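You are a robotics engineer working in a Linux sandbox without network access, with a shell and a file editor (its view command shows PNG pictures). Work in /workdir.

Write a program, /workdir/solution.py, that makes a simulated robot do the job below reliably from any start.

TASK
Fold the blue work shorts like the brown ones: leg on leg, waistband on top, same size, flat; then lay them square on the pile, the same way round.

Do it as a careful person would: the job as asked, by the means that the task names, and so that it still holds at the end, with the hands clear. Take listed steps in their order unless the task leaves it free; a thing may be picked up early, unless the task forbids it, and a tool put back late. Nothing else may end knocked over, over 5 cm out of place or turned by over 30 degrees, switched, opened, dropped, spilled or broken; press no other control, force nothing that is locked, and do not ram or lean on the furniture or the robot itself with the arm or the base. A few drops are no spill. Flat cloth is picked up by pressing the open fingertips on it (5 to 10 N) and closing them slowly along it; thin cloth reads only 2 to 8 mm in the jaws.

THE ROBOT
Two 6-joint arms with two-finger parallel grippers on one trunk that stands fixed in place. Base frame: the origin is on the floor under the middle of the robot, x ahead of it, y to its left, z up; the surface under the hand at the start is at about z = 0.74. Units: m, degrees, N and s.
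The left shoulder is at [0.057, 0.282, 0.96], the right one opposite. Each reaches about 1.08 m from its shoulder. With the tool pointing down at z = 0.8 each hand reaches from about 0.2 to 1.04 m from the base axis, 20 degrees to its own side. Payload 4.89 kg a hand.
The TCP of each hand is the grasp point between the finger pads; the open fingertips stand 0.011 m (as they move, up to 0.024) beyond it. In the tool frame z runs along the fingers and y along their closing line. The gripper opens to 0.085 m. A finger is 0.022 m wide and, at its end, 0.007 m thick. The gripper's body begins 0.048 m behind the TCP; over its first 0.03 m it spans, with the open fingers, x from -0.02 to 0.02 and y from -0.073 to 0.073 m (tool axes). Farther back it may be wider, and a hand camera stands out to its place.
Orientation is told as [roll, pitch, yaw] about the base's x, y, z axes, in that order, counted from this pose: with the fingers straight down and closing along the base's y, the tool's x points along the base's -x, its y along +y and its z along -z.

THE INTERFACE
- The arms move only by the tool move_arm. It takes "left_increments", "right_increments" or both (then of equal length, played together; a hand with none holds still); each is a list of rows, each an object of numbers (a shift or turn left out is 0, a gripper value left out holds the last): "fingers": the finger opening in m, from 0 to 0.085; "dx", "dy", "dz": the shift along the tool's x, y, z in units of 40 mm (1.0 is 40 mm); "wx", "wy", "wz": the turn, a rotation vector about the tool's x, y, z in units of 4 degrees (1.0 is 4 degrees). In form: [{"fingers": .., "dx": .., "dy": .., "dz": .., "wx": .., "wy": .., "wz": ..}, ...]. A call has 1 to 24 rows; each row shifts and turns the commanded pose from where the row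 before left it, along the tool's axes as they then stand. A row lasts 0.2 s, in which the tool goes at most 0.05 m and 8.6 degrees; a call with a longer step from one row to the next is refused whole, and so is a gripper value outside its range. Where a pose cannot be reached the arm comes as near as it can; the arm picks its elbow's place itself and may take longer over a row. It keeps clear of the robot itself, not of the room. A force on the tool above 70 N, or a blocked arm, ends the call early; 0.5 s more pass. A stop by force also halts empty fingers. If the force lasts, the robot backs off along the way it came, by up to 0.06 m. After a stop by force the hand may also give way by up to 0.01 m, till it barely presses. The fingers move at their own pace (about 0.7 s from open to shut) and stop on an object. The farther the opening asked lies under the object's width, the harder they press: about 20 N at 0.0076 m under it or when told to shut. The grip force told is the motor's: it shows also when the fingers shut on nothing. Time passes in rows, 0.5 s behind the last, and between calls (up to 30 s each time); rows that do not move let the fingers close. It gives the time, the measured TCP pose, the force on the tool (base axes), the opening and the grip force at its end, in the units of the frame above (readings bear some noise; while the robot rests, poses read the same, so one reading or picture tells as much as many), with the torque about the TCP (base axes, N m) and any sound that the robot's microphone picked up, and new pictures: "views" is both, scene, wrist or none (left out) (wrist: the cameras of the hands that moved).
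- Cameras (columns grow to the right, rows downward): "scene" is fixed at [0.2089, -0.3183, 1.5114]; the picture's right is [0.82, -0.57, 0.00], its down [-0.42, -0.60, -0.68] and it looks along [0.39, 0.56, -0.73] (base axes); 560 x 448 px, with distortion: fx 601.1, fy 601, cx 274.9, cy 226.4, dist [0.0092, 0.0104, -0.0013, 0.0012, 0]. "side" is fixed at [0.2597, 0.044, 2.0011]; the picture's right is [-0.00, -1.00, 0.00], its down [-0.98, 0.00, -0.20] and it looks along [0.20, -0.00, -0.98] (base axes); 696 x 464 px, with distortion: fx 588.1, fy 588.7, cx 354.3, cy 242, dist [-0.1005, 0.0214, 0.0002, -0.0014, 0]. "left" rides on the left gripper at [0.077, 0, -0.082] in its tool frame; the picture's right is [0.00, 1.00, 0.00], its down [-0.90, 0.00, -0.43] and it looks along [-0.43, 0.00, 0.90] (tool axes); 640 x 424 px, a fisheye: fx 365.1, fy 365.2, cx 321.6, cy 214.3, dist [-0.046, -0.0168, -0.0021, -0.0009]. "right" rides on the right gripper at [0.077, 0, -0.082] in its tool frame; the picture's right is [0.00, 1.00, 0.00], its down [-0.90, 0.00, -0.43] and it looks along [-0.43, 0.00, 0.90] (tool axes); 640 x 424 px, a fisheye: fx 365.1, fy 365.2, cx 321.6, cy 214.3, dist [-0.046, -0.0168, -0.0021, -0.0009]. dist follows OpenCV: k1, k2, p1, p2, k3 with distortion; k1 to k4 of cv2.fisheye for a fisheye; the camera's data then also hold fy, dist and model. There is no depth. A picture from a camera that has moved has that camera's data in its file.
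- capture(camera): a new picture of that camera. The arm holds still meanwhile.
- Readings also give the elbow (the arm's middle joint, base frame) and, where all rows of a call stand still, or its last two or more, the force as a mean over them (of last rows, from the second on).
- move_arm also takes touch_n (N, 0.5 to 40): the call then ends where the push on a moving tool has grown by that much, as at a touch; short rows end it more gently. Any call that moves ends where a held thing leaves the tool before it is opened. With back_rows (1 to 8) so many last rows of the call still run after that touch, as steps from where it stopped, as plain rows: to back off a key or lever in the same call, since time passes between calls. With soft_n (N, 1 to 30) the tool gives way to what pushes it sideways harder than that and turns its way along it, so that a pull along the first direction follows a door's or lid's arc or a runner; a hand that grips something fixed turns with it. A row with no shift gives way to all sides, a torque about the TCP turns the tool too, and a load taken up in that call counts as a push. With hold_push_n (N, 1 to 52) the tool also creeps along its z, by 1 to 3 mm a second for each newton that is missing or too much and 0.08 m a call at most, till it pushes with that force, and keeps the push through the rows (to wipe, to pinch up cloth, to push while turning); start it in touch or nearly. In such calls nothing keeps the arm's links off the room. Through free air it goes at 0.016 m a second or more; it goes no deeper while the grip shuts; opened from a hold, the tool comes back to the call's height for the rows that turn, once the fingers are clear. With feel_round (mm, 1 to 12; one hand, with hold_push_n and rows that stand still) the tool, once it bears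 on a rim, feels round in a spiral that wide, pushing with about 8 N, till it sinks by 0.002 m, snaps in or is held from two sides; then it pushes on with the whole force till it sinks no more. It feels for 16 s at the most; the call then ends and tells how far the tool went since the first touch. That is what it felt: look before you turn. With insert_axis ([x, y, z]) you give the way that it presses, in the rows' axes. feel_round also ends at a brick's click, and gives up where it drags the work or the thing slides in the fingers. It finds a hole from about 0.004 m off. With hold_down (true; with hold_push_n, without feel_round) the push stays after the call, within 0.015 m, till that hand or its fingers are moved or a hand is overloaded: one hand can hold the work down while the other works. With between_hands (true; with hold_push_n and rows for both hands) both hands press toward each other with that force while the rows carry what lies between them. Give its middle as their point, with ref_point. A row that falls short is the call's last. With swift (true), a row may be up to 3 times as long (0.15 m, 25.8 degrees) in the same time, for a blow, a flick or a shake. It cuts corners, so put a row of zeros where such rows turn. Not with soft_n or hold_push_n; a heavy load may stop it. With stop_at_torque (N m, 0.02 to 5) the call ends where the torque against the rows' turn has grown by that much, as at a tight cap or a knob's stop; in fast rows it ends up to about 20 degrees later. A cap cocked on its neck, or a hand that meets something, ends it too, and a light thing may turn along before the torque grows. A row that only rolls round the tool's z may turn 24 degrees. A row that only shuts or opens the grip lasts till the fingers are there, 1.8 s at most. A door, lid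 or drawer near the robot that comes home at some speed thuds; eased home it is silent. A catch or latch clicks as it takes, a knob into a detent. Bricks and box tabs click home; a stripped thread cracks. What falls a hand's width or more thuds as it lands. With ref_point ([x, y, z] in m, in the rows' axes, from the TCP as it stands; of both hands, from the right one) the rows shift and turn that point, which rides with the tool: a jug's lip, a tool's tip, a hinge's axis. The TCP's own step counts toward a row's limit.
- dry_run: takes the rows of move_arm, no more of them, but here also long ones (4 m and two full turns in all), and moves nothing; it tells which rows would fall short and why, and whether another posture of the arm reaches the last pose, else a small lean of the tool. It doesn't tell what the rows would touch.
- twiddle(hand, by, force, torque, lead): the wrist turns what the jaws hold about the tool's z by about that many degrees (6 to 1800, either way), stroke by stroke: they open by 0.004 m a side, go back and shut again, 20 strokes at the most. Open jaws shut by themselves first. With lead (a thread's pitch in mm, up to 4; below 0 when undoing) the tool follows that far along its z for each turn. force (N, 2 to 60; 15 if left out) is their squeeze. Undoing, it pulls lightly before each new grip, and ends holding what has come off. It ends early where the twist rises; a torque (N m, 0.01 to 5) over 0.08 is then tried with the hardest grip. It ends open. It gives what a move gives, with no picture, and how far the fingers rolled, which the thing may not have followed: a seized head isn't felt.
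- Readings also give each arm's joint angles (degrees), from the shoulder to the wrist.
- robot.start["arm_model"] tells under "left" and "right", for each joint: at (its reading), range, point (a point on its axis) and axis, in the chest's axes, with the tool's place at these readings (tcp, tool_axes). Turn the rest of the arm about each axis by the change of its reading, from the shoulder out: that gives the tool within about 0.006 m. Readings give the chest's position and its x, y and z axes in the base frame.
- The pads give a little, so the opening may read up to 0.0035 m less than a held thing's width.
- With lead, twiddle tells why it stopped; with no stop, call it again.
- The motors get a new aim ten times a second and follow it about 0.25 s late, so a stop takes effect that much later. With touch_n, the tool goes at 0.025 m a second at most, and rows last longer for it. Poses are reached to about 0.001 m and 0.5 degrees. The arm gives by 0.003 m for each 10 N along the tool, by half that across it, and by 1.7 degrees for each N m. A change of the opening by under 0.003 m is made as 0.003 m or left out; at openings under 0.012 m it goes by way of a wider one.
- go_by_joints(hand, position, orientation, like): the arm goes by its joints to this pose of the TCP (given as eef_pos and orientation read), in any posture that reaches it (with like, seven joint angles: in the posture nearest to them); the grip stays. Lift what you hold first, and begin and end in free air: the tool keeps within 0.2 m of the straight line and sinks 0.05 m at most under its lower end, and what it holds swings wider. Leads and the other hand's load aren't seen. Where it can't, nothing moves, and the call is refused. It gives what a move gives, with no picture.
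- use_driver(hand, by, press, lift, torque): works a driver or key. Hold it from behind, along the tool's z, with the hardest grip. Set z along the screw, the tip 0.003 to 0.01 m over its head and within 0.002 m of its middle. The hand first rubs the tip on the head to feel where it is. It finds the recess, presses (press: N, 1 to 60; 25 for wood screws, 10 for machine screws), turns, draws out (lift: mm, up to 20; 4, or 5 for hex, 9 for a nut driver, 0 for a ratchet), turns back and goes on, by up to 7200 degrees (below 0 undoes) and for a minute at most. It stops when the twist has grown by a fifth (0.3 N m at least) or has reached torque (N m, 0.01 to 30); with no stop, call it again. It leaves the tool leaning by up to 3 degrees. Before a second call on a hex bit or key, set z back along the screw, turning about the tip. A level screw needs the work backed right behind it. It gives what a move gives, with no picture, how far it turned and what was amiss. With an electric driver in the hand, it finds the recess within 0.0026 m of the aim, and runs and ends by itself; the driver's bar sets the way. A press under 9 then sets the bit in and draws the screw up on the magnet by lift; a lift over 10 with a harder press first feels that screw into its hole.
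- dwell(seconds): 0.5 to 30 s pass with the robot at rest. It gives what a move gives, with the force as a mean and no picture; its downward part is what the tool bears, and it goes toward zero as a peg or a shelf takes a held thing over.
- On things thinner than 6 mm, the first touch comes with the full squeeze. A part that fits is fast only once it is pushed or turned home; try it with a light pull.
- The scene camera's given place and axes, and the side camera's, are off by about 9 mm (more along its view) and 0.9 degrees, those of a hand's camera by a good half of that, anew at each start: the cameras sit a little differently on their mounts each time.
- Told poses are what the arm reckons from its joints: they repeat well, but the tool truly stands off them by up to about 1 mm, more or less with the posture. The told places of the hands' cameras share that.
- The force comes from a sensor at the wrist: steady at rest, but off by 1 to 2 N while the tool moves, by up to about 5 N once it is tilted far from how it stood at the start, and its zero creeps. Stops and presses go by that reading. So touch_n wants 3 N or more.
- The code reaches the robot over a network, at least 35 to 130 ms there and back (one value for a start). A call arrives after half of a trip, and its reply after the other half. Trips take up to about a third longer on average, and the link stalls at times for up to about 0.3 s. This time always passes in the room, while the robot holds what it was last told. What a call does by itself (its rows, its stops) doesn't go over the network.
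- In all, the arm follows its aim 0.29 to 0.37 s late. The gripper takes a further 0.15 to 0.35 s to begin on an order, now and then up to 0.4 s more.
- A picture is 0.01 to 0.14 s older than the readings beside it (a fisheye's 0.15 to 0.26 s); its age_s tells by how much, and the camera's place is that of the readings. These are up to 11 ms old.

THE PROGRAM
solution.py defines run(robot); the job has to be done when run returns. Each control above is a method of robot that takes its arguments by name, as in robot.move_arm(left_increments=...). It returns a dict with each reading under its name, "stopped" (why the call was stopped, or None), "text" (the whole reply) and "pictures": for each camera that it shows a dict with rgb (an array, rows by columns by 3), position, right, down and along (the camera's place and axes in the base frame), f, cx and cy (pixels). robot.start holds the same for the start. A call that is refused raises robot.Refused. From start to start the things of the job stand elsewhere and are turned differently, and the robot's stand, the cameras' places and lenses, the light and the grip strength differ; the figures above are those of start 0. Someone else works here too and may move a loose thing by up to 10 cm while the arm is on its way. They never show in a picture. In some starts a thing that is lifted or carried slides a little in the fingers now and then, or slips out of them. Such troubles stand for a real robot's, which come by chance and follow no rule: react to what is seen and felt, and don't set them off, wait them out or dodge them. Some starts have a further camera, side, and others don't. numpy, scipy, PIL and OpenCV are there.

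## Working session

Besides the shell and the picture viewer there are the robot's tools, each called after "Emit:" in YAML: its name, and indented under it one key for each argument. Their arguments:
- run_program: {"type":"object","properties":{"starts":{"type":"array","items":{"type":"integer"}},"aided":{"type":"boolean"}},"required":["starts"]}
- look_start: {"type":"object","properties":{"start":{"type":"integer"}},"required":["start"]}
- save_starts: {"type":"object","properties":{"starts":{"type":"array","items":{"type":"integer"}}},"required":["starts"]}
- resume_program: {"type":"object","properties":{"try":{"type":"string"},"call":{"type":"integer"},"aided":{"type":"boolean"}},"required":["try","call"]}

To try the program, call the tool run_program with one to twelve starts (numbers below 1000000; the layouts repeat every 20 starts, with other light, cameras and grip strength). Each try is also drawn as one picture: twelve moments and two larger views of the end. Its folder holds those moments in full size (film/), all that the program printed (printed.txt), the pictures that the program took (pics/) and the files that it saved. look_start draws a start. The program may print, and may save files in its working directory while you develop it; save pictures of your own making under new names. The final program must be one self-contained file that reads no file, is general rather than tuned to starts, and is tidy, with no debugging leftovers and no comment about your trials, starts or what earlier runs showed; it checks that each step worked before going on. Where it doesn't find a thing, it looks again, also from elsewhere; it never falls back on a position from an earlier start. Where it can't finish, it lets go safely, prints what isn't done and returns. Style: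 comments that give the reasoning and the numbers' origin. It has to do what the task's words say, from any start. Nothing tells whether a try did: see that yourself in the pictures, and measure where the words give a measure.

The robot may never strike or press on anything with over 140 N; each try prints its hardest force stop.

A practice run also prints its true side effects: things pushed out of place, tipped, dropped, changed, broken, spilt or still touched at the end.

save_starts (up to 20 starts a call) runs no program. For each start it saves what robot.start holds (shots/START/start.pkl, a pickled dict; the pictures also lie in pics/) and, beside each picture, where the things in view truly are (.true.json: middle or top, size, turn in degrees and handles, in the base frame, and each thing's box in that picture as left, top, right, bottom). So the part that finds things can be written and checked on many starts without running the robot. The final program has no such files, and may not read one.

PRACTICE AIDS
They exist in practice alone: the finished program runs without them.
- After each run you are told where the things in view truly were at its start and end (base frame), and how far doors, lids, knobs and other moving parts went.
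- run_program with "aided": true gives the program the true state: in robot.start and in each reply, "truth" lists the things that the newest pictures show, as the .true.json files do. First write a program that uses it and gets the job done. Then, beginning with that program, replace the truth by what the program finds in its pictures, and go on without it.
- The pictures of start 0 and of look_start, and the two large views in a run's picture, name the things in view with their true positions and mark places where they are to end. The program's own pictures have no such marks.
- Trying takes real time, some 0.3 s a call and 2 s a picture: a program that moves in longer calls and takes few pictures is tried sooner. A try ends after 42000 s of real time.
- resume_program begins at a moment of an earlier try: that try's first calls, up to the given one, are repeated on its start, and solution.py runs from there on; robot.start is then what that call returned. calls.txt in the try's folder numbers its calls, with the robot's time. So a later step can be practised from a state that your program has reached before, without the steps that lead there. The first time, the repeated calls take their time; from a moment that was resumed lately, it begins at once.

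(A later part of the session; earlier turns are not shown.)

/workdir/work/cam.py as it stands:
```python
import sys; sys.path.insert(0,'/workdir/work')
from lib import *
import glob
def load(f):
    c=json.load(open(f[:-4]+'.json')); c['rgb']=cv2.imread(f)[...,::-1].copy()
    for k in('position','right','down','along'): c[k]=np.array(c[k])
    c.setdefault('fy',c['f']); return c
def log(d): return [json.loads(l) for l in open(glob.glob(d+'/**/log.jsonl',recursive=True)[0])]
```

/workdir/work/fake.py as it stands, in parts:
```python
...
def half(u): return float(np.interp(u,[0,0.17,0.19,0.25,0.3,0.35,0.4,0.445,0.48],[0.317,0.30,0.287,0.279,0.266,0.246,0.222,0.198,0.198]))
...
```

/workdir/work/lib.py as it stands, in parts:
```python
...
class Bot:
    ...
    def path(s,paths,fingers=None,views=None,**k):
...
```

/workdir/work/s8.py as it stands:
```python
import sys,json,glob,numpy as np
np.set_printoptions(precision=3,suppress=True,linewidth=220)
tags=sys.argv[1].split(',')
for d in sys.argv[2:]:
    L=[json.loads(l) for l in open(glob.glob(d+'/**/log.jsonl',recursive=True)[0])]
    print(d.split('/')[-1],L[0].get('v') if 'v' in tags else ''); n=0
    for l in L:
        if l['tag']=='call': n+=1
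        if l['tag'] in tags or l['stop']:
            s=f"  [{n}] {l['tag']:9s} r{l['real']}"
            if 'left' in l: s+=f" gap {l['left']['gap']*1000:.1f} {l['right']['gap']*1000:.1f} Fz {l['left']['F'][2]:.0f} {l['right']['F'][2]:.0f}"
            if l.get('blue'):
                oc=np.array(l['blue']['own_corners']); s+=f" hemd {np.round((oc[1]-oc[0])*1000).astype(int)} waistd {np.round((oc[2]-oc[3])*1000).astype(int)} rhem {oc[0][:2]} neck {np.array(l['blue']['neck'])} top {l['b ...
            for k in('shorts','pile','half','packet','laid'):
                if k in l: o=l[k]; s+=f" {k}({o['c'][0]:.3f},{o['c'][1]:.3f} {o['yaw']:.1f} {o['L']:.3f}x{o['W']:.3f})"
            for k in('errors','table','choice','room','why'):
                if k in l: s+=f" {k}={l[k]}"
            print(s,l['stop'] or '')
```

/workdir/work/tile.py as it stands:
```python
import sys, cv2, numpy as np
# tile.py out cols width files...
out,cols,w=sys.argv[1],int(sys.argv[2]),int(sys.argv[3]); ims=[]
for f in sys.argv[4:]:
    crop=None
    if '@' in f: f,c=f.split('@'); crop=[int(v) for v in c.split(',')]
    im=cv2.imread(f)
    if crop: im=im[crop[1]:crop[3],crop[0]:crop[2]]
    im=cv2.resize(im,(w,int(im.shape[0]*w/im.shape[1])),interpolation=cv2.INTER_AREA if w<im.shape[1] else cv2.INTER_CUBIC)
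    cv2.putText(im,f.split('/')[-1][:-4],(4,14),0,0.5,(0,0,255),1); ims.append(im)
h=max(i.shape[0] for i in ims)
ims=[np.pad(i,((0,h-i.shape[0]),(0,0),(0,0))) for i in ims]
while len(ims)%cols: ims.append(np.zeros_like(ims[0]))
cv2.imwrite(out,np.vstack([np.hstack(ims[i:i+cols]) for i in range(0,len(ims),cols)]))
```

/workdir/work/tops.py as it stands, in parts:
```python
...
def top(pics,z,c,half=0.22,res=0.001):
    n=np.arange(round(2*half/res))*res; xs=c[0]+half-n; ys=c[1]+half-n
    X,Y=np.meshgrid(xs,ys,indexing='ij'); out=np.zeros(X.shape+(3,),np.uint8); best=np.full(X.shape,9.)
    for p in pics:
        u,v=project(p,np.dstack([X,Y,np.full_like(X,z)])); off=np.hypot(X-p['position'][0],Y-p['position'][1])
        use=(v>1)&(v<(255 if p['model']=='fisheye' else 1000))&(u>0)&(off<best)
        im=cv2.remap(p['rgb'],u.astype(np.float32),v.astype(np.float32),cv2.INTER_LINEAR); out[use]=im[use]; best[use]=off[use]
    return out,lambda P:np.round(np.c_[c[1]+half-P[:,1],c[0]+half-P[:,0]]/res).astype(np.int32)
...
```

View /workdir/work/t.png

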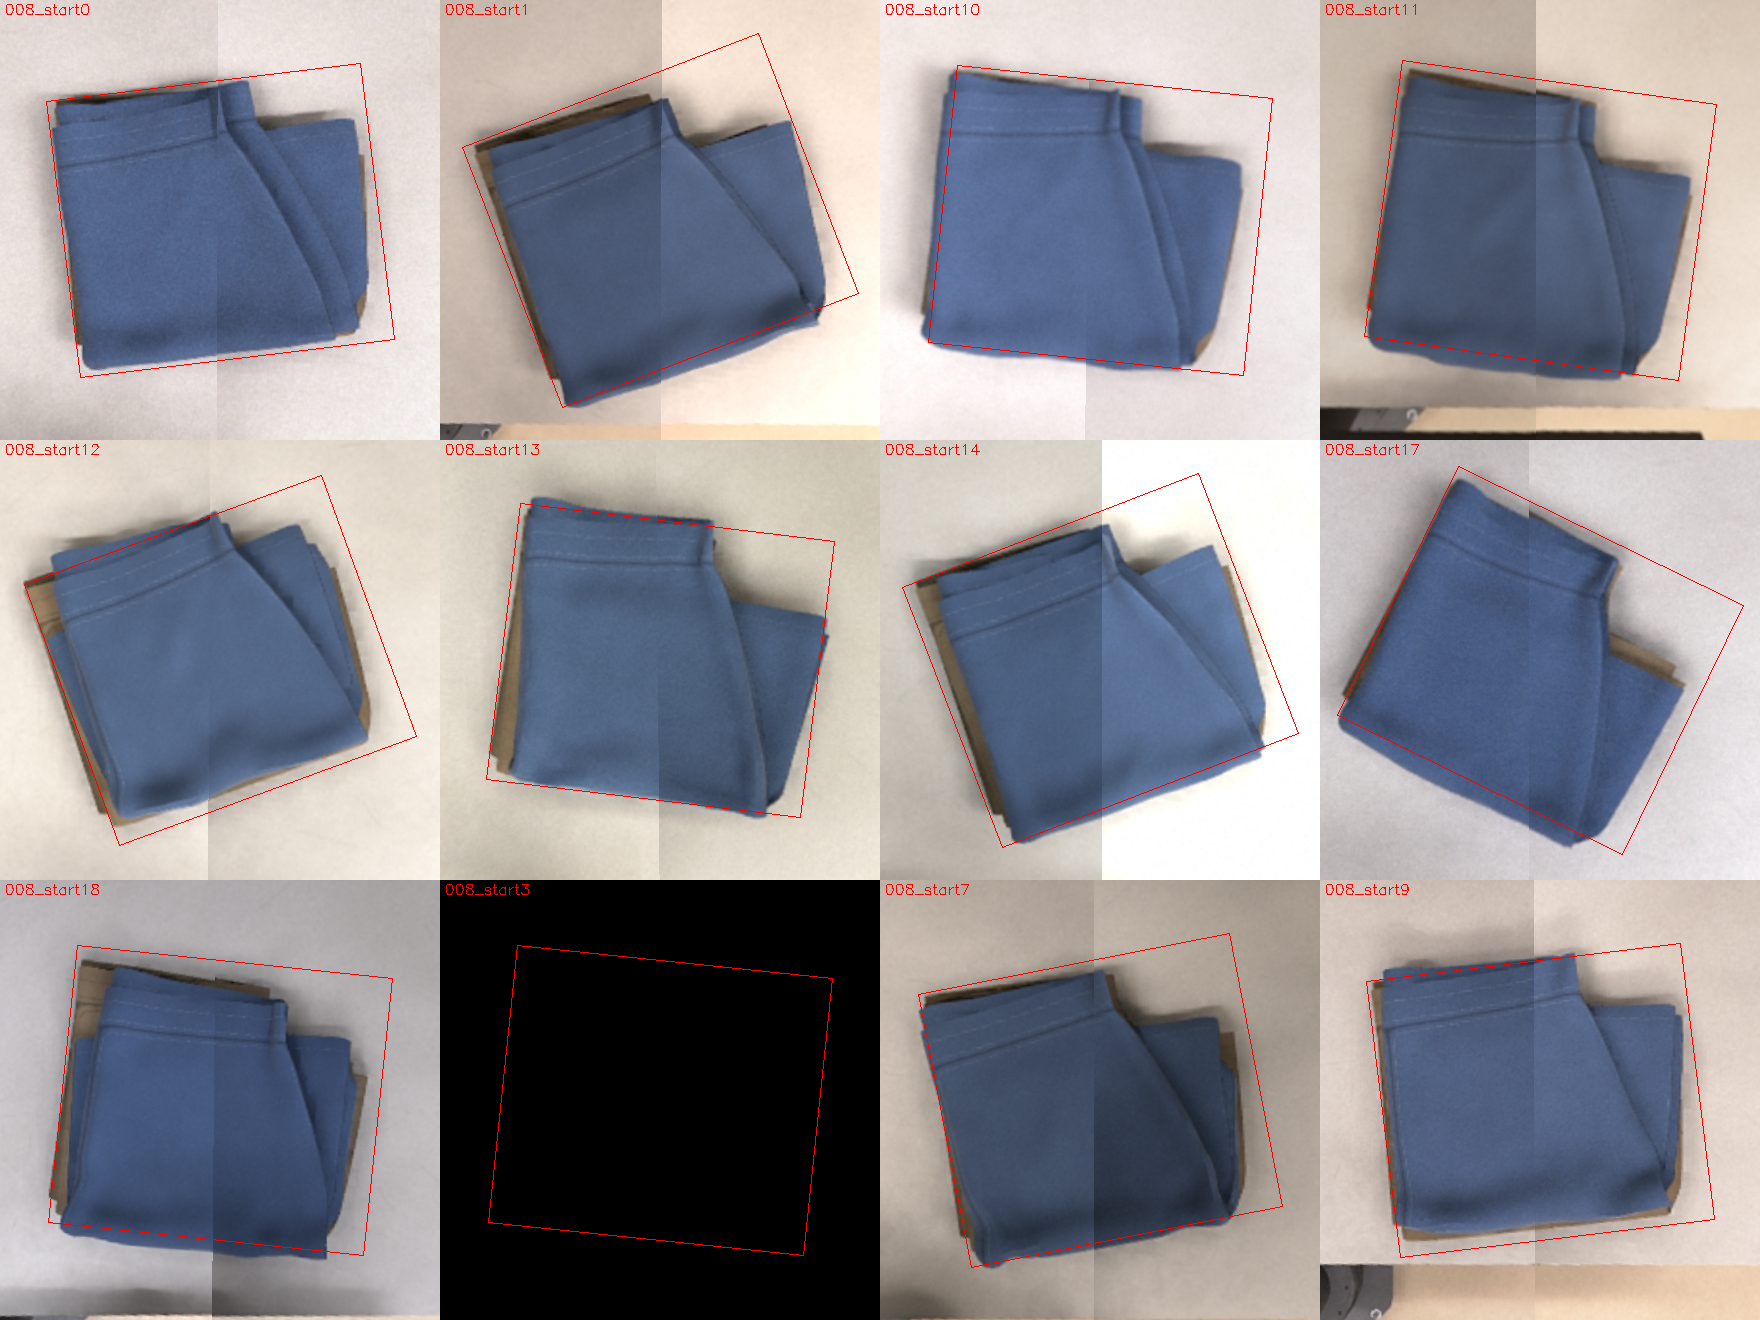

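View /workdir/work/t2.png

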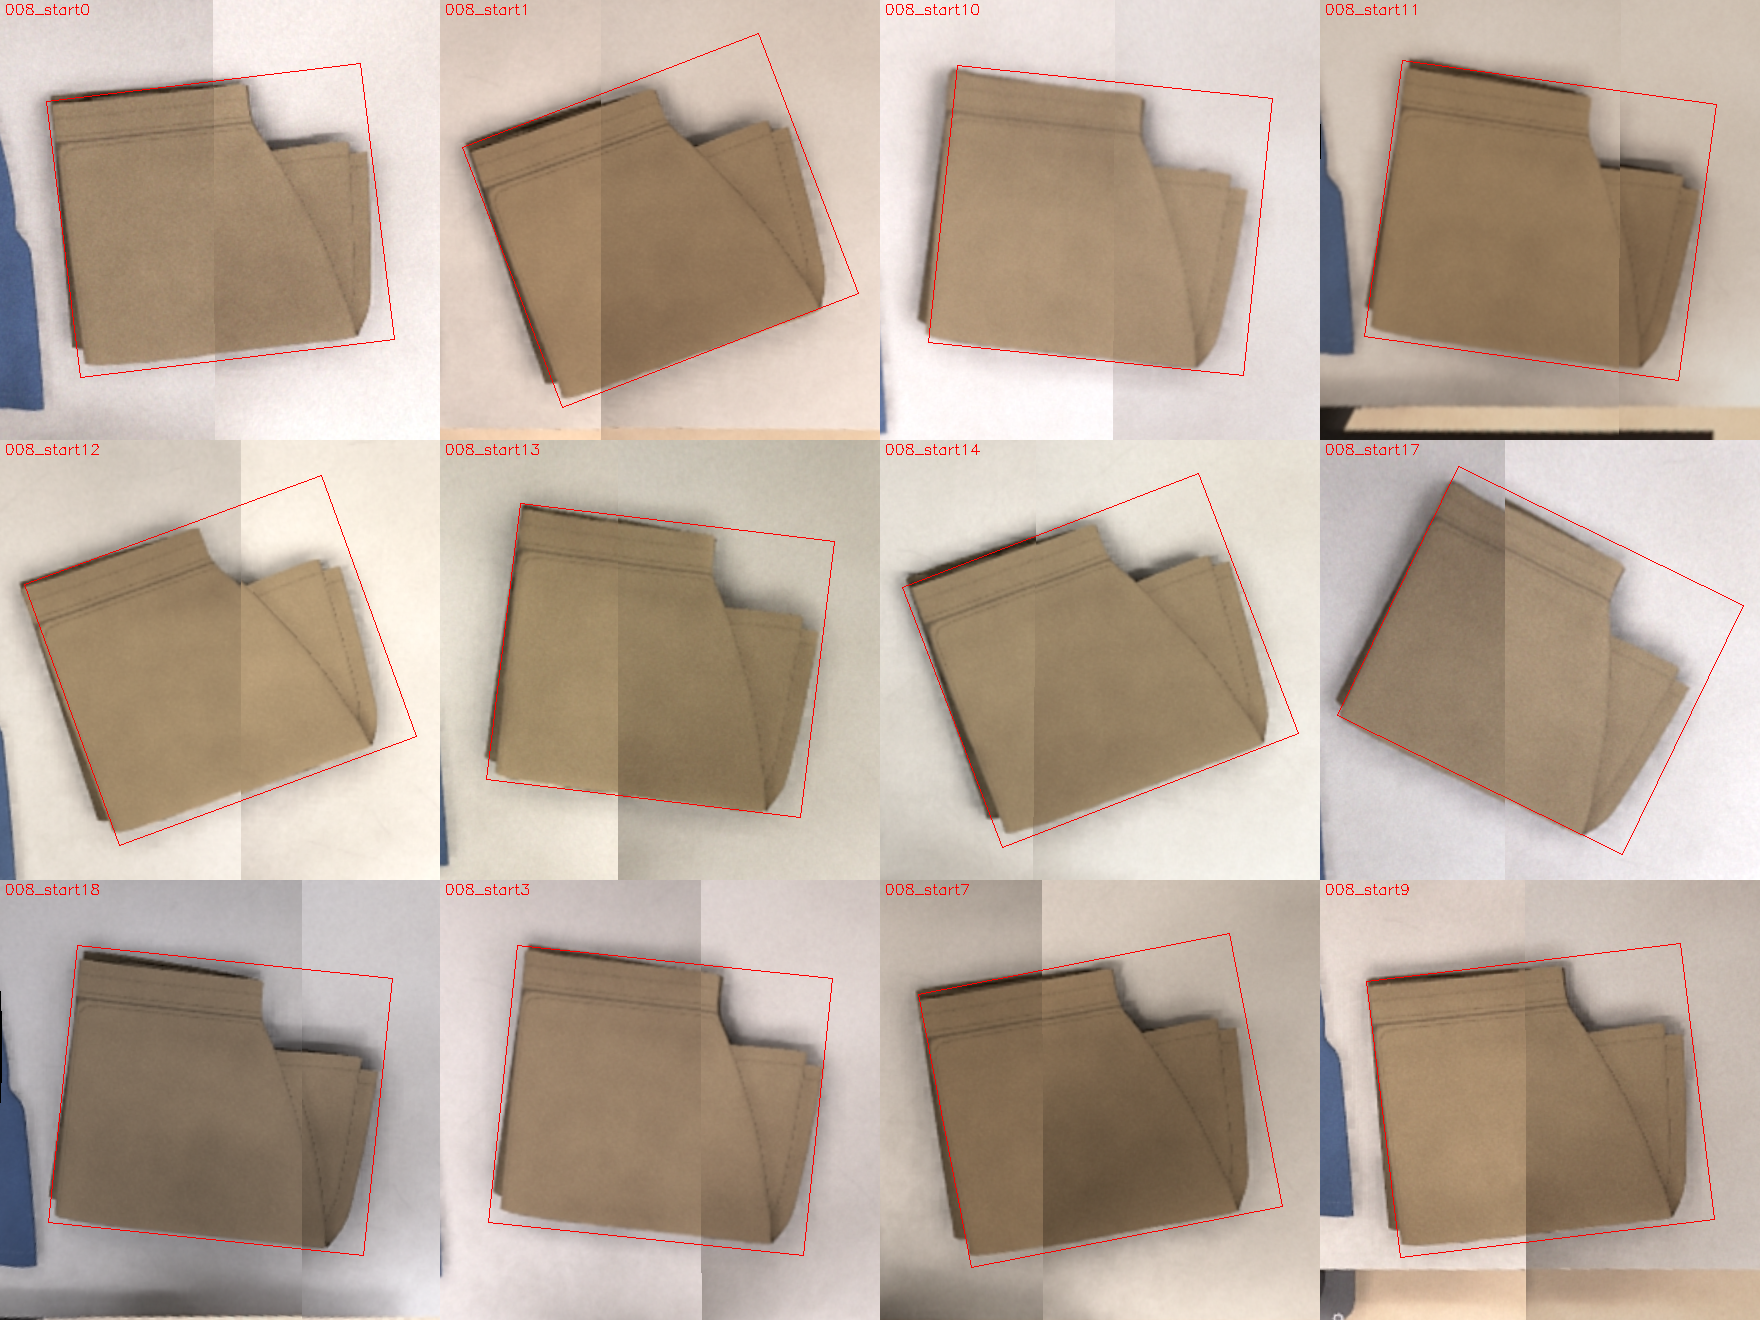

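```bash
cd /workdir && cat > work/pick.py <<'EOF'
"""pictures that belong to a tag: replays the log to number the calls"""
import sys,json,glob,re,os
sys.path.insert(0,'/workdir/work')
from cam import *
def calls(d):
    return [l for l in open(d+'/calls.txt')]
def pics_at(d,tag,cam,nth=0,before=False,count=1):
    L=log(d); t=[l['t'] for l in L if l['tag']==tag]
    if len(t)<=nth and nth>=0 or not t: return []
    t=t[nth]; T={}
    for c in calls(d):
        m=re.match(r'\s*(\d+)\D+?([\d.]+) ?s',c)
        if m: T[int(m[1])]=float(m[2])
    fs=[(T.get(int(os.path.basename(f)[:3]),0),f) for f in sorted(glob.glob(f'{d}/pics/*_{cam}.png'))]
    if before: return [f for s,f in fs if s<=t+0.06][-count:]
    return [f for s,f in fs if t-0.06<=s<t+1.5][:count]
if __name__=='__main__':
    tag,cam=sys.argv[1:3]; nth=0
    if ':' in tag: tag,nth=tag.split(':'); nth=int(nth)
    for d in sys.argv[3:]: print(*pics_at(d,tag,cam,nth,before=cam in('left','right')))
EOF
head -30 runs/008_start0/calls.txt | cut -c1-150; python3 work/pick.py half side runs/008_*
```

```text
1 2.0 s move_arm
2 4.3 s move_arm
3 7.1 s move_arm
4 9.7 s move_arm
5 13.3 s move_arm
6 15.6 s move_arm
7 20.8 s move_arm
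8 24.5 s move_arm
9 27.6 s move_arm
10 29.1 s move_arm
11 33.9 s move_arm
12 34.0 s capture
13 39.1 s move_arm
14 39.2 s capture
15 42.6 s move_arm
16 42.7 s capture
17 44.4 s move_arm
18 47.2 s move_arm
19 47.2 s capture
20 50.2 s move_arm
21 52.8 s move_arm
22 53.7 s move_arm
23 55.9 s move_arm
24 58.6 s move_arm
25 58.7 s capture
26 62.2 s move_arm
27 64.4 s move_arm
28 67.5 s move_arm
29 69.4 s move_arm
30 69.7 s capture
```

```bash
cd /workdir && cat runs/008_start0/pics/040_side.json; echo; ls -la --time-style=full-iso runs/008_start0/pics/*.png | awk '{print $7,$9}' | head -20; cat runs/008_start0/calls.txt | tr '\n' ';' | cut -c1-2000
```

```text
{"position": [0.2597, 0.044, 2.0011], "right": [-0.0016, -1.0, 0.0], "down": [-0.9801, 0.0015, -0.1984], "along": [0.1984, -0.0003, -0.9801], "f": 588.1, "cx": 354.3, "cy": 242.0, "fy": 588.7, "dist": [-0.1005, 0.0214, 0.0002, -0.0014, 0], "model": "radial", "age_s": 0.04}
00:00:00.000000000 runs/008_start0/pics/000_left.png
00:00:00.000000000 runs/008_start0/pics/000_right.png
00:00:00.000000000 runs/008_start0/pics/000_scene.png
00:00:00.000000000 runs/008_start0/pics/000_side.png
00:00:00.000000000 runs/008_start0/pics/002_left.png
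00:00:00.000000000 runs/008_start0/pics/003_left.png
00:00:00.000000000 runs/008_start0/pics/006_right.png
00:00:00.000000000 runs/008_start0/pics/008_right.png
00:00:00.000000000 runs/008_start0/pics/009_left.png
00:00:00.000000000 runs/008_start0/pics/011_right.png
00:00:00.000000000 runs/008_start0/pics/012_right.png
00:00:00.000000000 runs/008_start0/pics/017_scene.png
00:00:00.000000000 runs/008_start0/pics/020_scene.png
00:00:00.000000000 runs/008_start0/pics/022_scene.png
00:00:00.000000000 runs/008_start0/pics/025_scene.png
00:00:00.000000000 runs/008_start0/pics/033_scene.png
00:00:00.000000000 runs/008_start0/pics/034_right.png
00:00:00.000000000 runs/008_start0/pics/035_right.png
00:00:00.000000000 runs/008_start0/pics/037_right.png
00:00:00.000000000 runs/008_start0/pics/038_right.png
1 2.0 s move_arm;2 4.3 s move_arm;3 7.1 s move_arm;4 9.7 s move_arm;5 13.3 s move_arm;6 15.6 s move_arm;7 20.8 s move_arm;8 24.5 s move_arm;9 27.6 s move_arm;10 29.1 s move_arm;11 33.9 s move_arm;12 34.0 s capture;13 39.1 s move_arm;14 39.2 s capture;15 42.6 s move_arm;16 42.7 s capture;17 44.4 s move_arm;18 47.2 s move_arm;19 47.2 s capture;20 50.2 s move_arm;21 52.8 s move_arm;22 53.7 s move_arm;23 55.9 s move_arm;24 58.6 s move_arm;25 58.7 s capture;26 62.2 s move_arm;27 64.4 s move_arm;28 67.5 s move_arm;29 69.4 s move_arm;30 69.7 s capture;31 69.8 s capture;32 72.2 s move_arm;33 75.3 s move_arm;34 76.5 s move_arm;35 83.3 s move_arm;36 83.4 s capture;37 86.6 s move_arm;38 86.7 s capture;39 86.8 s capture;40 89.0 s move_arm;41 89.1 s capture;42 89.2 s capture;43 93.5 s move_arm;44 93.6 s capture;45 95.1 s move_arm;46 95.2 s capture;47 97.0 s move_arm;48 100.1 s move_arm;49 102.7 s move_arm;50 104.7 s move_arm;51 105.0 s capture;52 105.1 s capture;53 107.4 s move_arm;54 110.6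 s move_arm;55 111.8 s move_arm;56 116.0 s move_arm;57 116.0 s capture;58 119.4 s move_arm;59 119.5 s capture;60 119.6 s capture;61 123.0 s move_arm;62 123.0 s capture;63 123.1 s capture;64 127.5 s move_arm;65 127.6 s capture;66 129.8 s move_arm;67 129.9 s capture;68 131.6 s move_arm;69 131.7 s capture;70 135.7 s move_arm;71 138.0 s move_arm;72 140.0 s move_arm;73 140.3 s capture;74 140.4 s capture;
```

```bash
cd /workdir && cat > work/pick.py <<'EOF'
"""pictures that belong to a tag"""
import sys,json,glob,re,os
sys.path.insert(0,'/workdir/work')
from cam import *
SH=dict(pinched=1,arc=1,swept=1,stroked=1,patted=1,half=2,pinched2=1,lifted=2,over=2,laid=1,opened=1,packet=2,pinched3=1,released=1,done=2,trouble=2)
def pics_at(d,tag,cam,nth=0,count=2):
    L=[l for l in log(d) if l.get('shots',SH.get(l['tag'],0))]; sc=sorted(glob.glob(f'{d}/pics/*_scene.png'))[1:]
    i=[i for i,l in enumerate(L) if l['tag']==tag]
    if not i or nth>=len(i): return []
    f=sc[i[nth]]; n=os.path.basename(f)[:3]
    if cam=='scene': return [f]
    fs=sorted(glob.glob(f'{d}/pics/*_{cam}.png'))
    if cam=='side': return [g for g in fs if int(os.path.basename(g)[:3])==int(n)+1]
    return [g for g in fs if os.path.basename(g)[:3]<n][-count:]
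if __name__=='__main__':
    cam=sys.argv[2]
    for d in sys.argv[3:]:
      for tag in sys.argv[1].split(','):
        nth=0
        if ':' in tag: tag,nth=tag.split(':'); nth=int(nth)
        print(*pics_at(d,tag,cam,nth))
EOF
cat > work/halves.py <<'EOF'
import sys; sys.path.insert(0,'/workdir/work')
from tops import *; from pick import pics_at
out,tag=sys.argv[1:3]; ims=[]
for d in sys.argv[3:]:
    fs=pics_at(d,tag,'right')
    if not fs: continue
    L=log(d); b=next(t for t in L[0]['truth'] if 'blue' in t['name']); x0,yc=b['own_corners'][0][0],b['neck'][1]
    l=next(l for l in L if l['tag']==tag); c=l[tag]['c']
    im,f=top([load(g) for g in fs],0.748 if tag=='half' else 0.756,c,0.27); im=np.ascontiguousarray(im[...,::-1])
    if tag=='half':
        cv2.polylines(im,[f(np.array([(x0+u,yc-half(u)) for u in np.linspace(0,.48,49)]+[(x0+.48,yc),(x0,yc)]))],True,(0,0,255),1)
    for p in l['blue']['own_corners']+[l['blue']['neck']]: cv2.circle(im,tuple(f(np.array([p[:2]]))[0].tolist()),3,(0,255,255),1)
    im=np.ascontiguousarray(im[:,70:-70]); cv2.putText(im,d.split('/')[-1],(4,14),0,0.5,(0,0,255),1); ims.append(im)
while len(ims)%4: ims.append(0*ims[0])
cv2.imwrite(out,np.vstack([np.hstack(ims[i:i+4]) for i in range(0,len(ims),4)]))
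EOF
python3 work/halves.py work/t.png half runs/008_*; python3 work/s8.py arc,swept,stroked,patted runs/008_*;  python3 work/tile.py work/t2.png 2 640 runs/008_start3/pics/01[0-2]_right.png runs/008_start10/pics/01[0-2]_right.png
```

```text
008_start0 
  [12] arc       r548 gap 4.3 5.3 Fz 1 1 hemd [-3 87  9] waistd [-25  70  -3] rhem [ 0.254 -0.291] neck [0.725 0.025 0.756] top 0.776 
  [13] swept     r656 gap 29.5 30.0 Fz -0 0 hemd [-10  72  18] waistd [-26  21  23] rhem [ 0.254 -0.291] neck [0.725 0.026 0.754] top 0.772 
  [15] stroked   r714 gap 0.0 0.0 Fz -0 -1 hemd [ 3 25 18] waistd [-26  16  20] rhem [ 0.255 -0.292] neck [0.725 0.026 0.754] top 0.769 
  [20] stroked   r768 gap 0.0 0.0 Fz 0 -0 hemd [ 2 25 18] waistd [-26  16  20] rhem [ 0.255 -0.292] neck [0.725 0.026 0.754] top 0.769 
008_start1 
  [12] arc       r480 gap 4.0 6.4 Fz 1 1 hemd [ 5 63 10] waistd [-19  56  -2] rhem [ 0.303 -0.287] neck [0.78  0.014 0.759] top 0.776 
  [13] swept     r593 gap 30.1 30.4 Fz 0 0 hemd [ 2 25 23] waistd [-21  21  22] rhem [ 0.306 -0.29 ] neck [0.78  0.012 0.759] top 0.774 
  [15] stroked   r663 gap 0.0 0.0 Fz 0 0 hemd [ 8 -1 15] waistd [-24  -4  21] rhem [ 0.306 -0.29 ] neck [0.78  0.011 0.76 ] top 0.774 
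  [18] patted    r758 gap 0.0 0.0 Fz 0 1 hemd [ 8  0 15] waistd [-25  -5  20] rhem [ 0.304 -0.29 ] neck [0.78  0.011 0.76 ] top 0.773 
  [23] stroked   r812 gap 0.0 0.0 Fz 0 0 hemd [ 8  0 15] waistd [-25  -5  20] rhem [ 0.304 -0.29 ] neck [0.78  0.011 0.76 ] top 0.773 
008_start10 
  [12] arc       r617 gap 4.8 7.6 Fz 0 0 hemd [20 69  7] waistd [ 0 61 -1] rhem [ 0.353 -0.232] neck [0.839 0.07  0.745] top 0.772 
  [13] swept     r716 gap 30.0 29.5 Fz -1 -0 hemd [12 38 21] waistd [ 1 24 20] rhem [ 0.363 -0.253] neck [0.835 0.06  0.746] top 0.768 
  [15] stroked   r773 gap 0.0 0.0 Fz -1 -0 hemd [12 13 20] waistd [ 1 23 19] rhem [ 0.362 -0.253] neck [0.837 0.055 0.747] top 0.767 
  [20] stroked   r824 gap 0.0 0.0 Fz -1 -0 hemd [12 13 20] waistd [ 1 23 19] rhem [ 0.362 -0.253] neck [0.837 0.055 0.747] top 0.767 
  [28] call      r1002 gap 23.9 33.6 Fz 4 3 hemd [12 13 19] waistd [ 0 23 19] rhem [ 0.383 -0.252] neck [0.814 0.058 0.746] top 0.779 stopped in row 11 (right hand): the held thing left the tool; the commanded pose is now the measured one
008_start11 
  [12] arc       r439 gap 2.4 7.3 Fz 0 0 hemd [ 2 74 20] waistd [-2 60  0] rhem [ 0.252 -0.187] neck [0.732 0.125 0.75 ] top 0.781 
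  [13] swept     r556 gap 30.4 30.4 Fz -0 0 hemd [ 1 71 10] waistd [-4 22 23] rhem [ 0.252 -0.186] neck [0.734 0.119 0.75 ] top 0.779 
  [15] stroked   r627 gap 0.0 0.0 Fz 0 0 hemd [ 1 70 11] waistd [-5 20 23] rhem [ 0.252 -0.186] neck [0.734 0.119 0.75 ] top 0.778 
  [20] stroked   r700 gap 0.0 0.0 Fz 0 -0 hemd [ 1 58 21] waistd [-4 15 21] rhem [ 0.252 -0.186] neck [0.734 0.118 0.752] top 0.776 
008_start12 
  [12] arc       r675 gap 5.5 6.6 Fz 0 -0 hemd [10 63  6] waistd [ 3 56 -2] rhem [ 0.303 -0.234] neck [0.784 0.066 0.756] top 0.773 
  [13] swept     r766 gap 29.6 29.6 Fz 0 -1 hemd [ 6 44 11] waistd [ 4 32 24] rhem [ 0.299 -0.229] neck [0.794 0.036 0.756] top 0.772 
  [15] stroked   r813 gap 0.0 0.0 Fz 0 -1 hemd [14 -3 15] waistd [ 2  9 26] rhem [ 0.298 -0.229] neck [0.794 0.036 0.757] top 0.773 
  [19] patted    r896 gap 0.0 0.0 Fz 0 -0 hemd [13 -5 14] waistd [ 3 10 25] rhem [ 0.297 -0.227] neck [0.795 0.037 0.756] top 0.773 
  [24] stroked   r948 gap 0.0 0.0 Fz 0 -0 hemd [13 -5 14] waistd [ 3 10 25] rhem [ 0.297 -0.227] neck [0.795 0.037 0.756] top 0.773 
  [32] call      r1112 gap 31.2 41.3 Fz 4 2 hemd [14 -4 15] waistd [ 3 10 25] rhem [ 0.316 -0.231] neck [0.779 0.035 0.76 ] top 0.775 stopped in row 10 (right hand): the held thing left the tool; the commanded pose is now the measured one
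008_start13 
  [12] arc       r462 gap 5.3 7.3 Fz 0 0 hemd [ 1 65 11] waistd [-22  49   0] rhem [ 0.304 -0.289] neck [0.776 0.019 0.758] top 0.778 
  [13] swept     r576 gap 30.0 30.0 Fz 0 -0 hemd [ 4 16 27] waistd [-21   5  20] rhem [ 0.304 -0.29 ] neck [0.776 0.019 0.758] top 0.769 
  [15] stroked   r645 gap 0.0 0.0 Fz 0 -1 hemd [ 4 -3  6] waistd [-19  -2  13] rhem [ 0.304 -0.291] neck [0.776 0.015 0.759] top 0.767 
  [20] stroked   r723 gap 0.0 0.0 Fz -0 -1 hemd [ 4 -3  2] waistd [-18  -3  12] rhem [ 0.304 -0.291] neck [0.776 0.013 0.761] top 0.767 
008_start14 
  [12] arc       r519 gap 4.6 5.3 Fz -1 0 hemd [-7 71 10] waistd [-26  50  -3] rhem [ 0.255 -0.289] neck [0.727 0.007 0.763] top 0.775 
  [13] swept     r630 gap 29.7 30.4 Fz -1 0 hemd [-12  60  17] waistd [-26  18  22] rhem [ 0.251 -0.288] neck [ 0.735 -0.021  0.762] top 0.771 
  [15] stroked   r694 gap 0.0 0.0 Fz -2 0 hemd [ 0  3 15] waistd [-28  -1  23] rhem [ 0.249 -0.295] neck [ 0.733 -0.021  0.763] top 0.772 
  [20] stroked   r753 gap 0.0 0.0 Fz -0 -0 hemd [ 0  3 15] waistd [-28  -1  23] rhem [ 0.249 -0.295] neck [ 0.733 -0.021  0.763] top 0.772 
008_start17 
  [12] arc       r485 gap 4.5 8.0 Fz 1 -1 hemd [-2 67 11] waistd [-24  50   0] rhem [ 0.304 -0.29 ] neck [0.777 0.015 0.759] top 0.776 
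  [13] swept     r607 gap 30.5 30.0 Fz 1 -0 hemd [-6 51 19] waistd [-24   6  22] rhem [ 0.304 -0.29 ] neck [0.777 0.012 0.759] top 0.772 
  [15] stroked   r671 gap 0.0 0.0 Fz 1 -1 hemd [ 3  2 15] waistd [-24  -6  17] rhem [ 0.304 -0.291] neck [0.777 0.011 0.76 ] top 0.77 
  [18] patted    r770 gap 0.0 0.0 Fz 1 -1 hemd [ 3  2 15] waistd [-24  -5  17] rhem [ 0.302 -0.29 ] neck [0.777 0.011 0.76 ] top 0.769 
  [23] stroked   r825 gap 0.0 0.0 Fz -0 -1 hemd [ 3  2 15] waistd [-24  -5  17] rhem [ 0.302 -0.29 ] neck [0.777 0.011 0.76 ] top 0.769 
008_start18 
  [12] arc       r501 gap 4.0 5.8 Fz 0 2 hemd [ 1 61  5] waistd [-4 53  6] rhem [ 0.251 -0.184] neck [0.733 0.112 0.758] top 0.775 
  [13] swept     r633 gap 29.9 30.2 Fz -0 0 hemd [-2 37 17] waistd [-4 44 24] rhem [ 0.244 -0.177] neck [0.747 0.067 0.758] top 0.772 
  [15] stroked   r707 gap 0.0 0.0 Fz -0 1 hemd [ 4 -9 10] waistd [-6 16 30] rhem [ 0.243 -0.176] neck [0.747 0.066 0.758] top 0.778 
  [18] patted    r805 gap 0.0 0.0 Fz -0 -0 hemd [ 4 -9 10] waistd [-5 16 30] rhem [ 0.241 -0.175] neck [0.748 0.067 0.758] top 0.778 
  [23] stroked   r860 gap 0.0 0.0 Fz -0 -0 hemd [ 4 -9 10] waistd [-5 16 30] rhem [ 0.241 -0.175] neck [0.748 0.067 0.758] top 0.778 
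008_start3 
008_start7 
  [12] arc       r656 gap 2.0 6.3 Fz 0 0 hemd [ 7 50 23] waistd [-5 41  2] rhem [ 0.253 -0.287] neck [0.732 0.019 0.755] top 0.774 
  [13] swept     r743 gap 30.0 30.4 Fz -1 -0 hemd [ 3 44 20] waistd [-8  6 25] rhem [ 0.253 -0.287] neck [0.733 0.016 0.755] top 0.773 
  [15] stroked   r800 gap 0.0 0.0 Fz -1 -0 hemd [2 3 3] waistd [-7 -6 18] rhem [ 0.256 -0.304] neck [0.725 0.009 0.76 ] top 0.765 
  [20] stroked   r864 gap 0.0 0.0 Fz -0 -1 hemd [2 3 3] waistd [-7 -6 18] rhem [ 0.256 -0.304] neck [0.725 0.009 0.76 ] top 0.765 
008_start9 
  [12] arc       r641 gap 6.0 8.1 Fz 0 0 hemd [-5 59  6] waistd [-4 39  1] rhem [ 0.355 -0.286] neck [0.832 0.004 0.762] top 0.772 
  [13] swept     r738 gap 29.9 29.9 Fz -1 0 hemd [ 1  0 26] waistd [ -9 -23  13] rhem [ 0.356 -0.286] neck [0.833 0.    0.763] top 0.768 
  [15] stroked   r799 gap 0.0 0.0 Fz -1 0 hemd [  3 -14   8] waistd [ -8 -24  11] rhem [ 0.356 -0.286] neck [0.833 0.    0.763] top 0.764 
  [20] stroked   r848 gap 0.0 0.0 Fz 0 -0 hemd [  3 -14   8] waistd [ -8 -23  11] rhem [ 0.356 -0.286] neck [0.833 0.    0.763] top 0.764 
```

View /workdir/work/t.png

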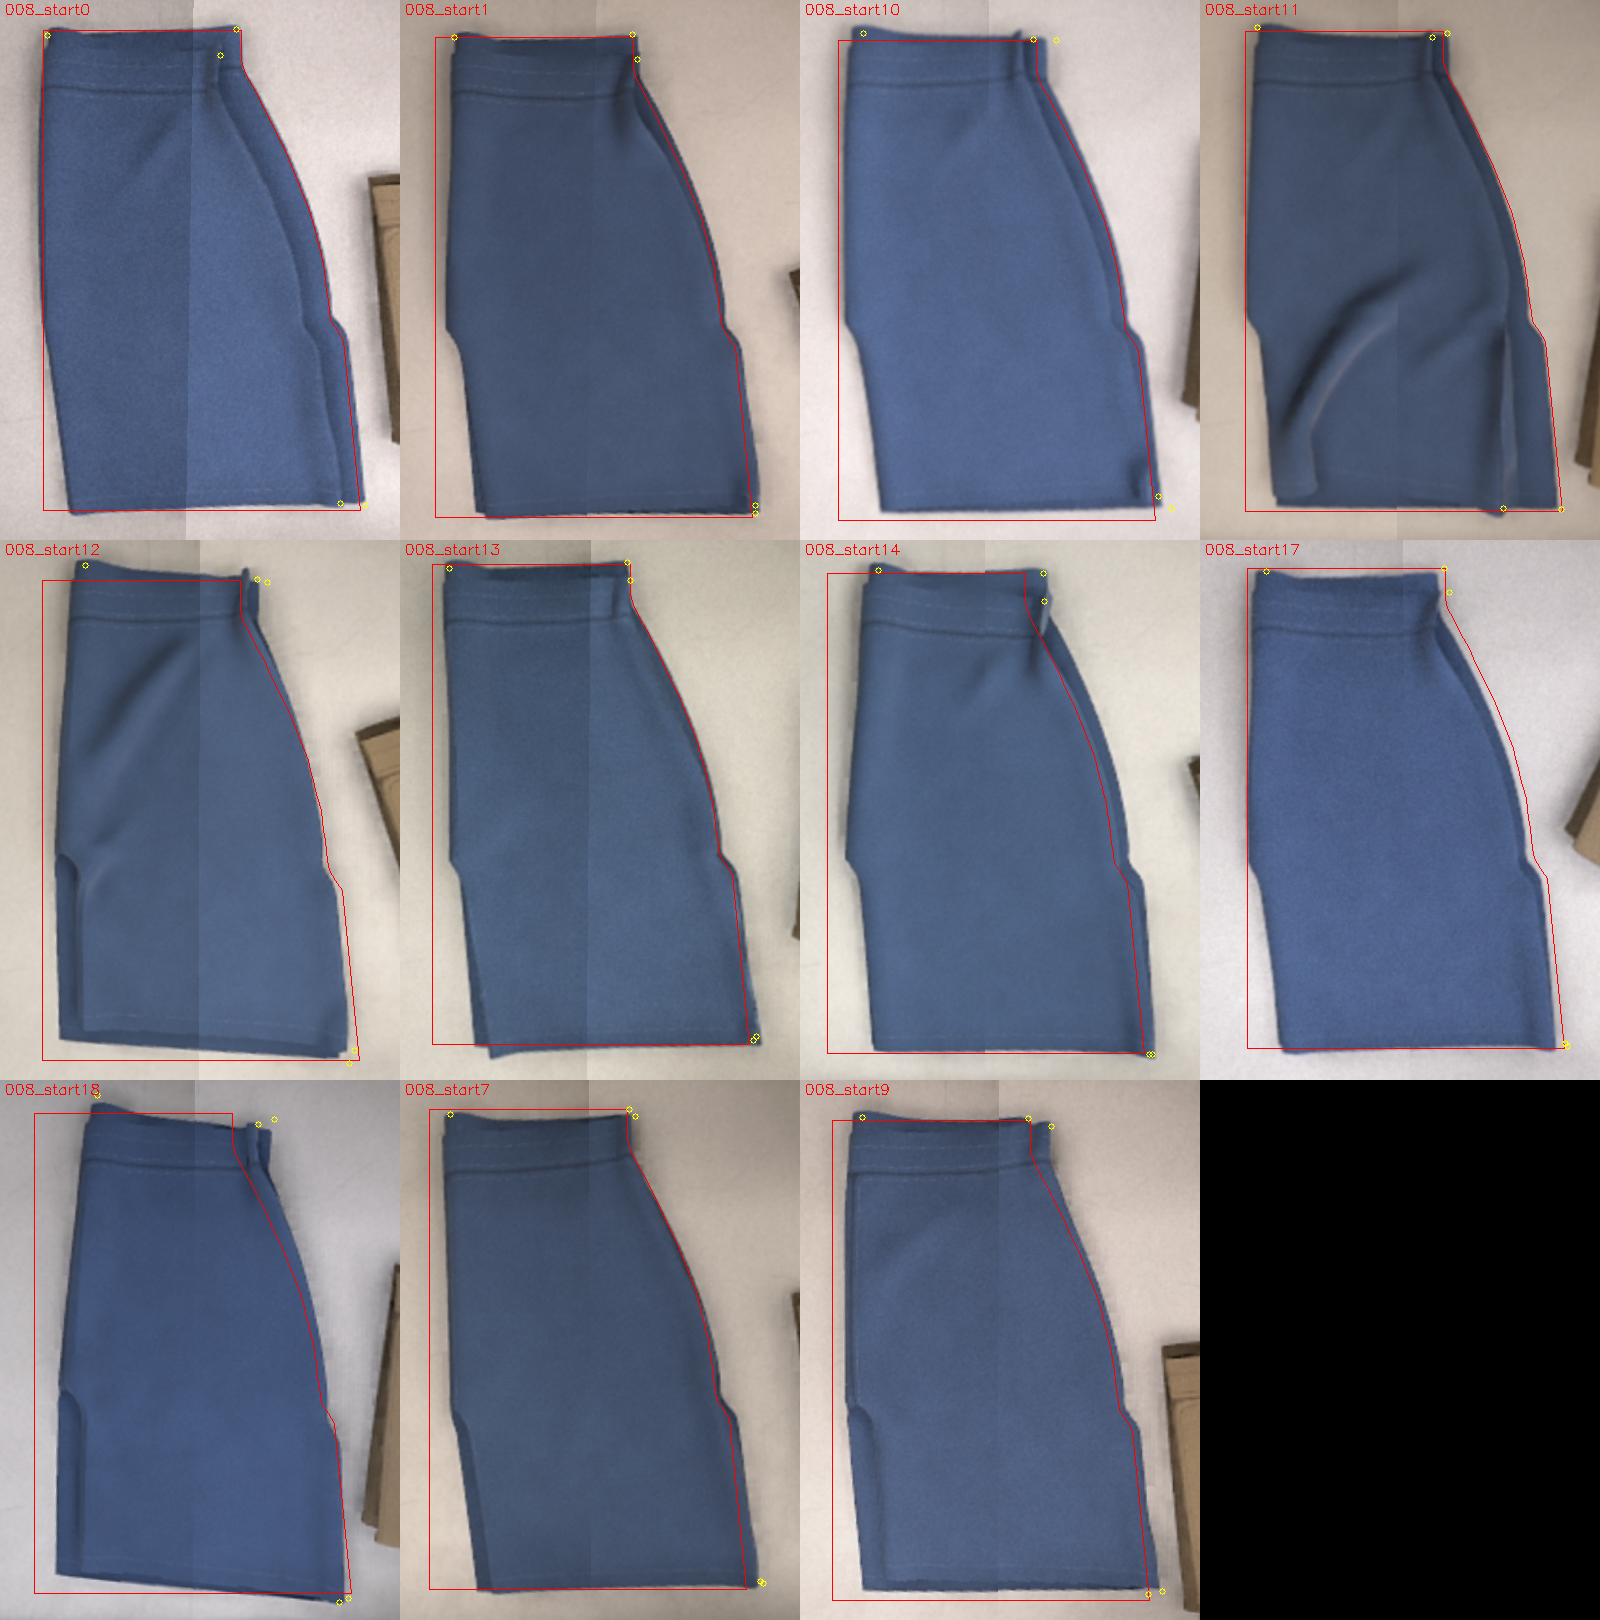

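View /workdir/work/t2.png

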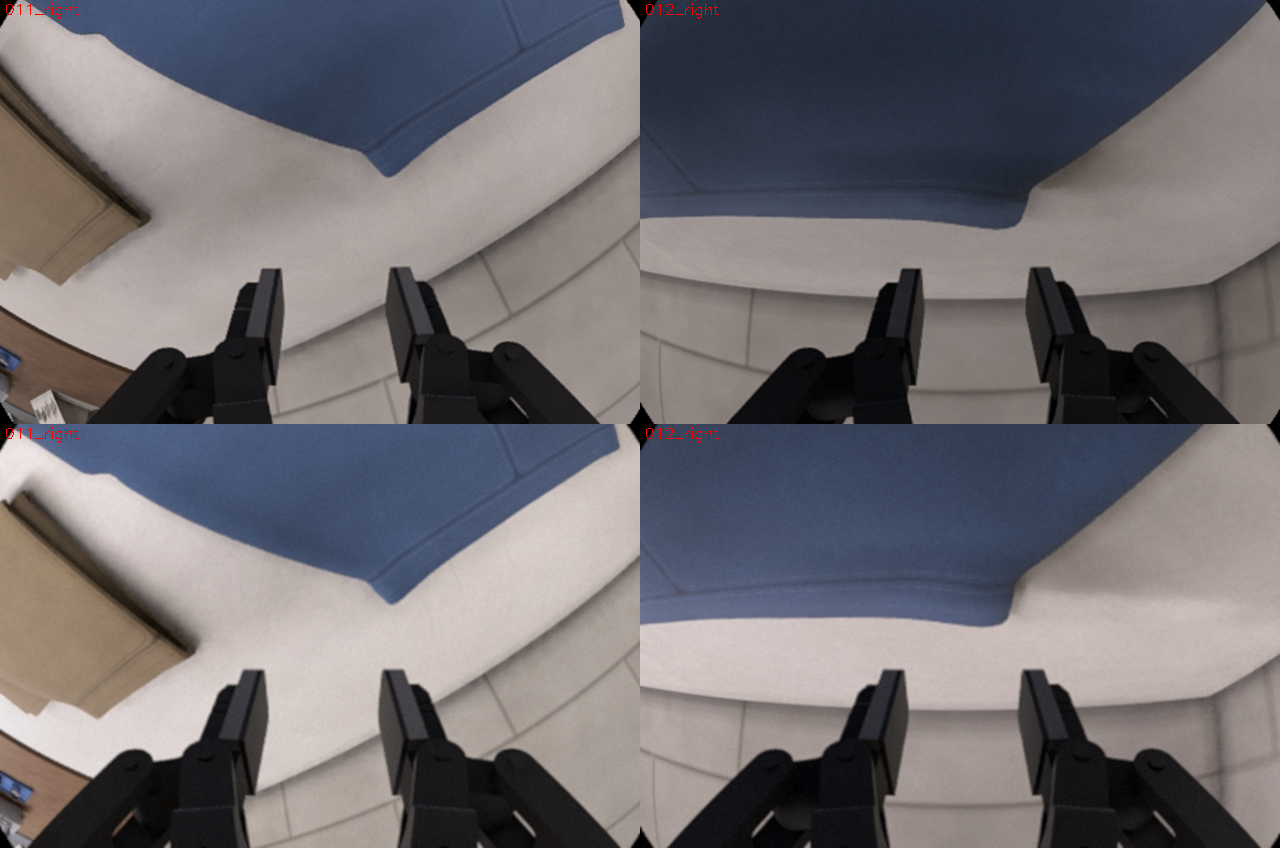

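```bash
cd /workdir && python3 work/tile.py work/t.png 4 480 $(python3 work/pick.py arc,swept,half,packet scene runs/008_start0 runs/008_start12 runs/008_start9) $(python3 work/pick.py laid:0,released scene runs/008_start18 runs/008_start14 )
```

```text
(no output)
```

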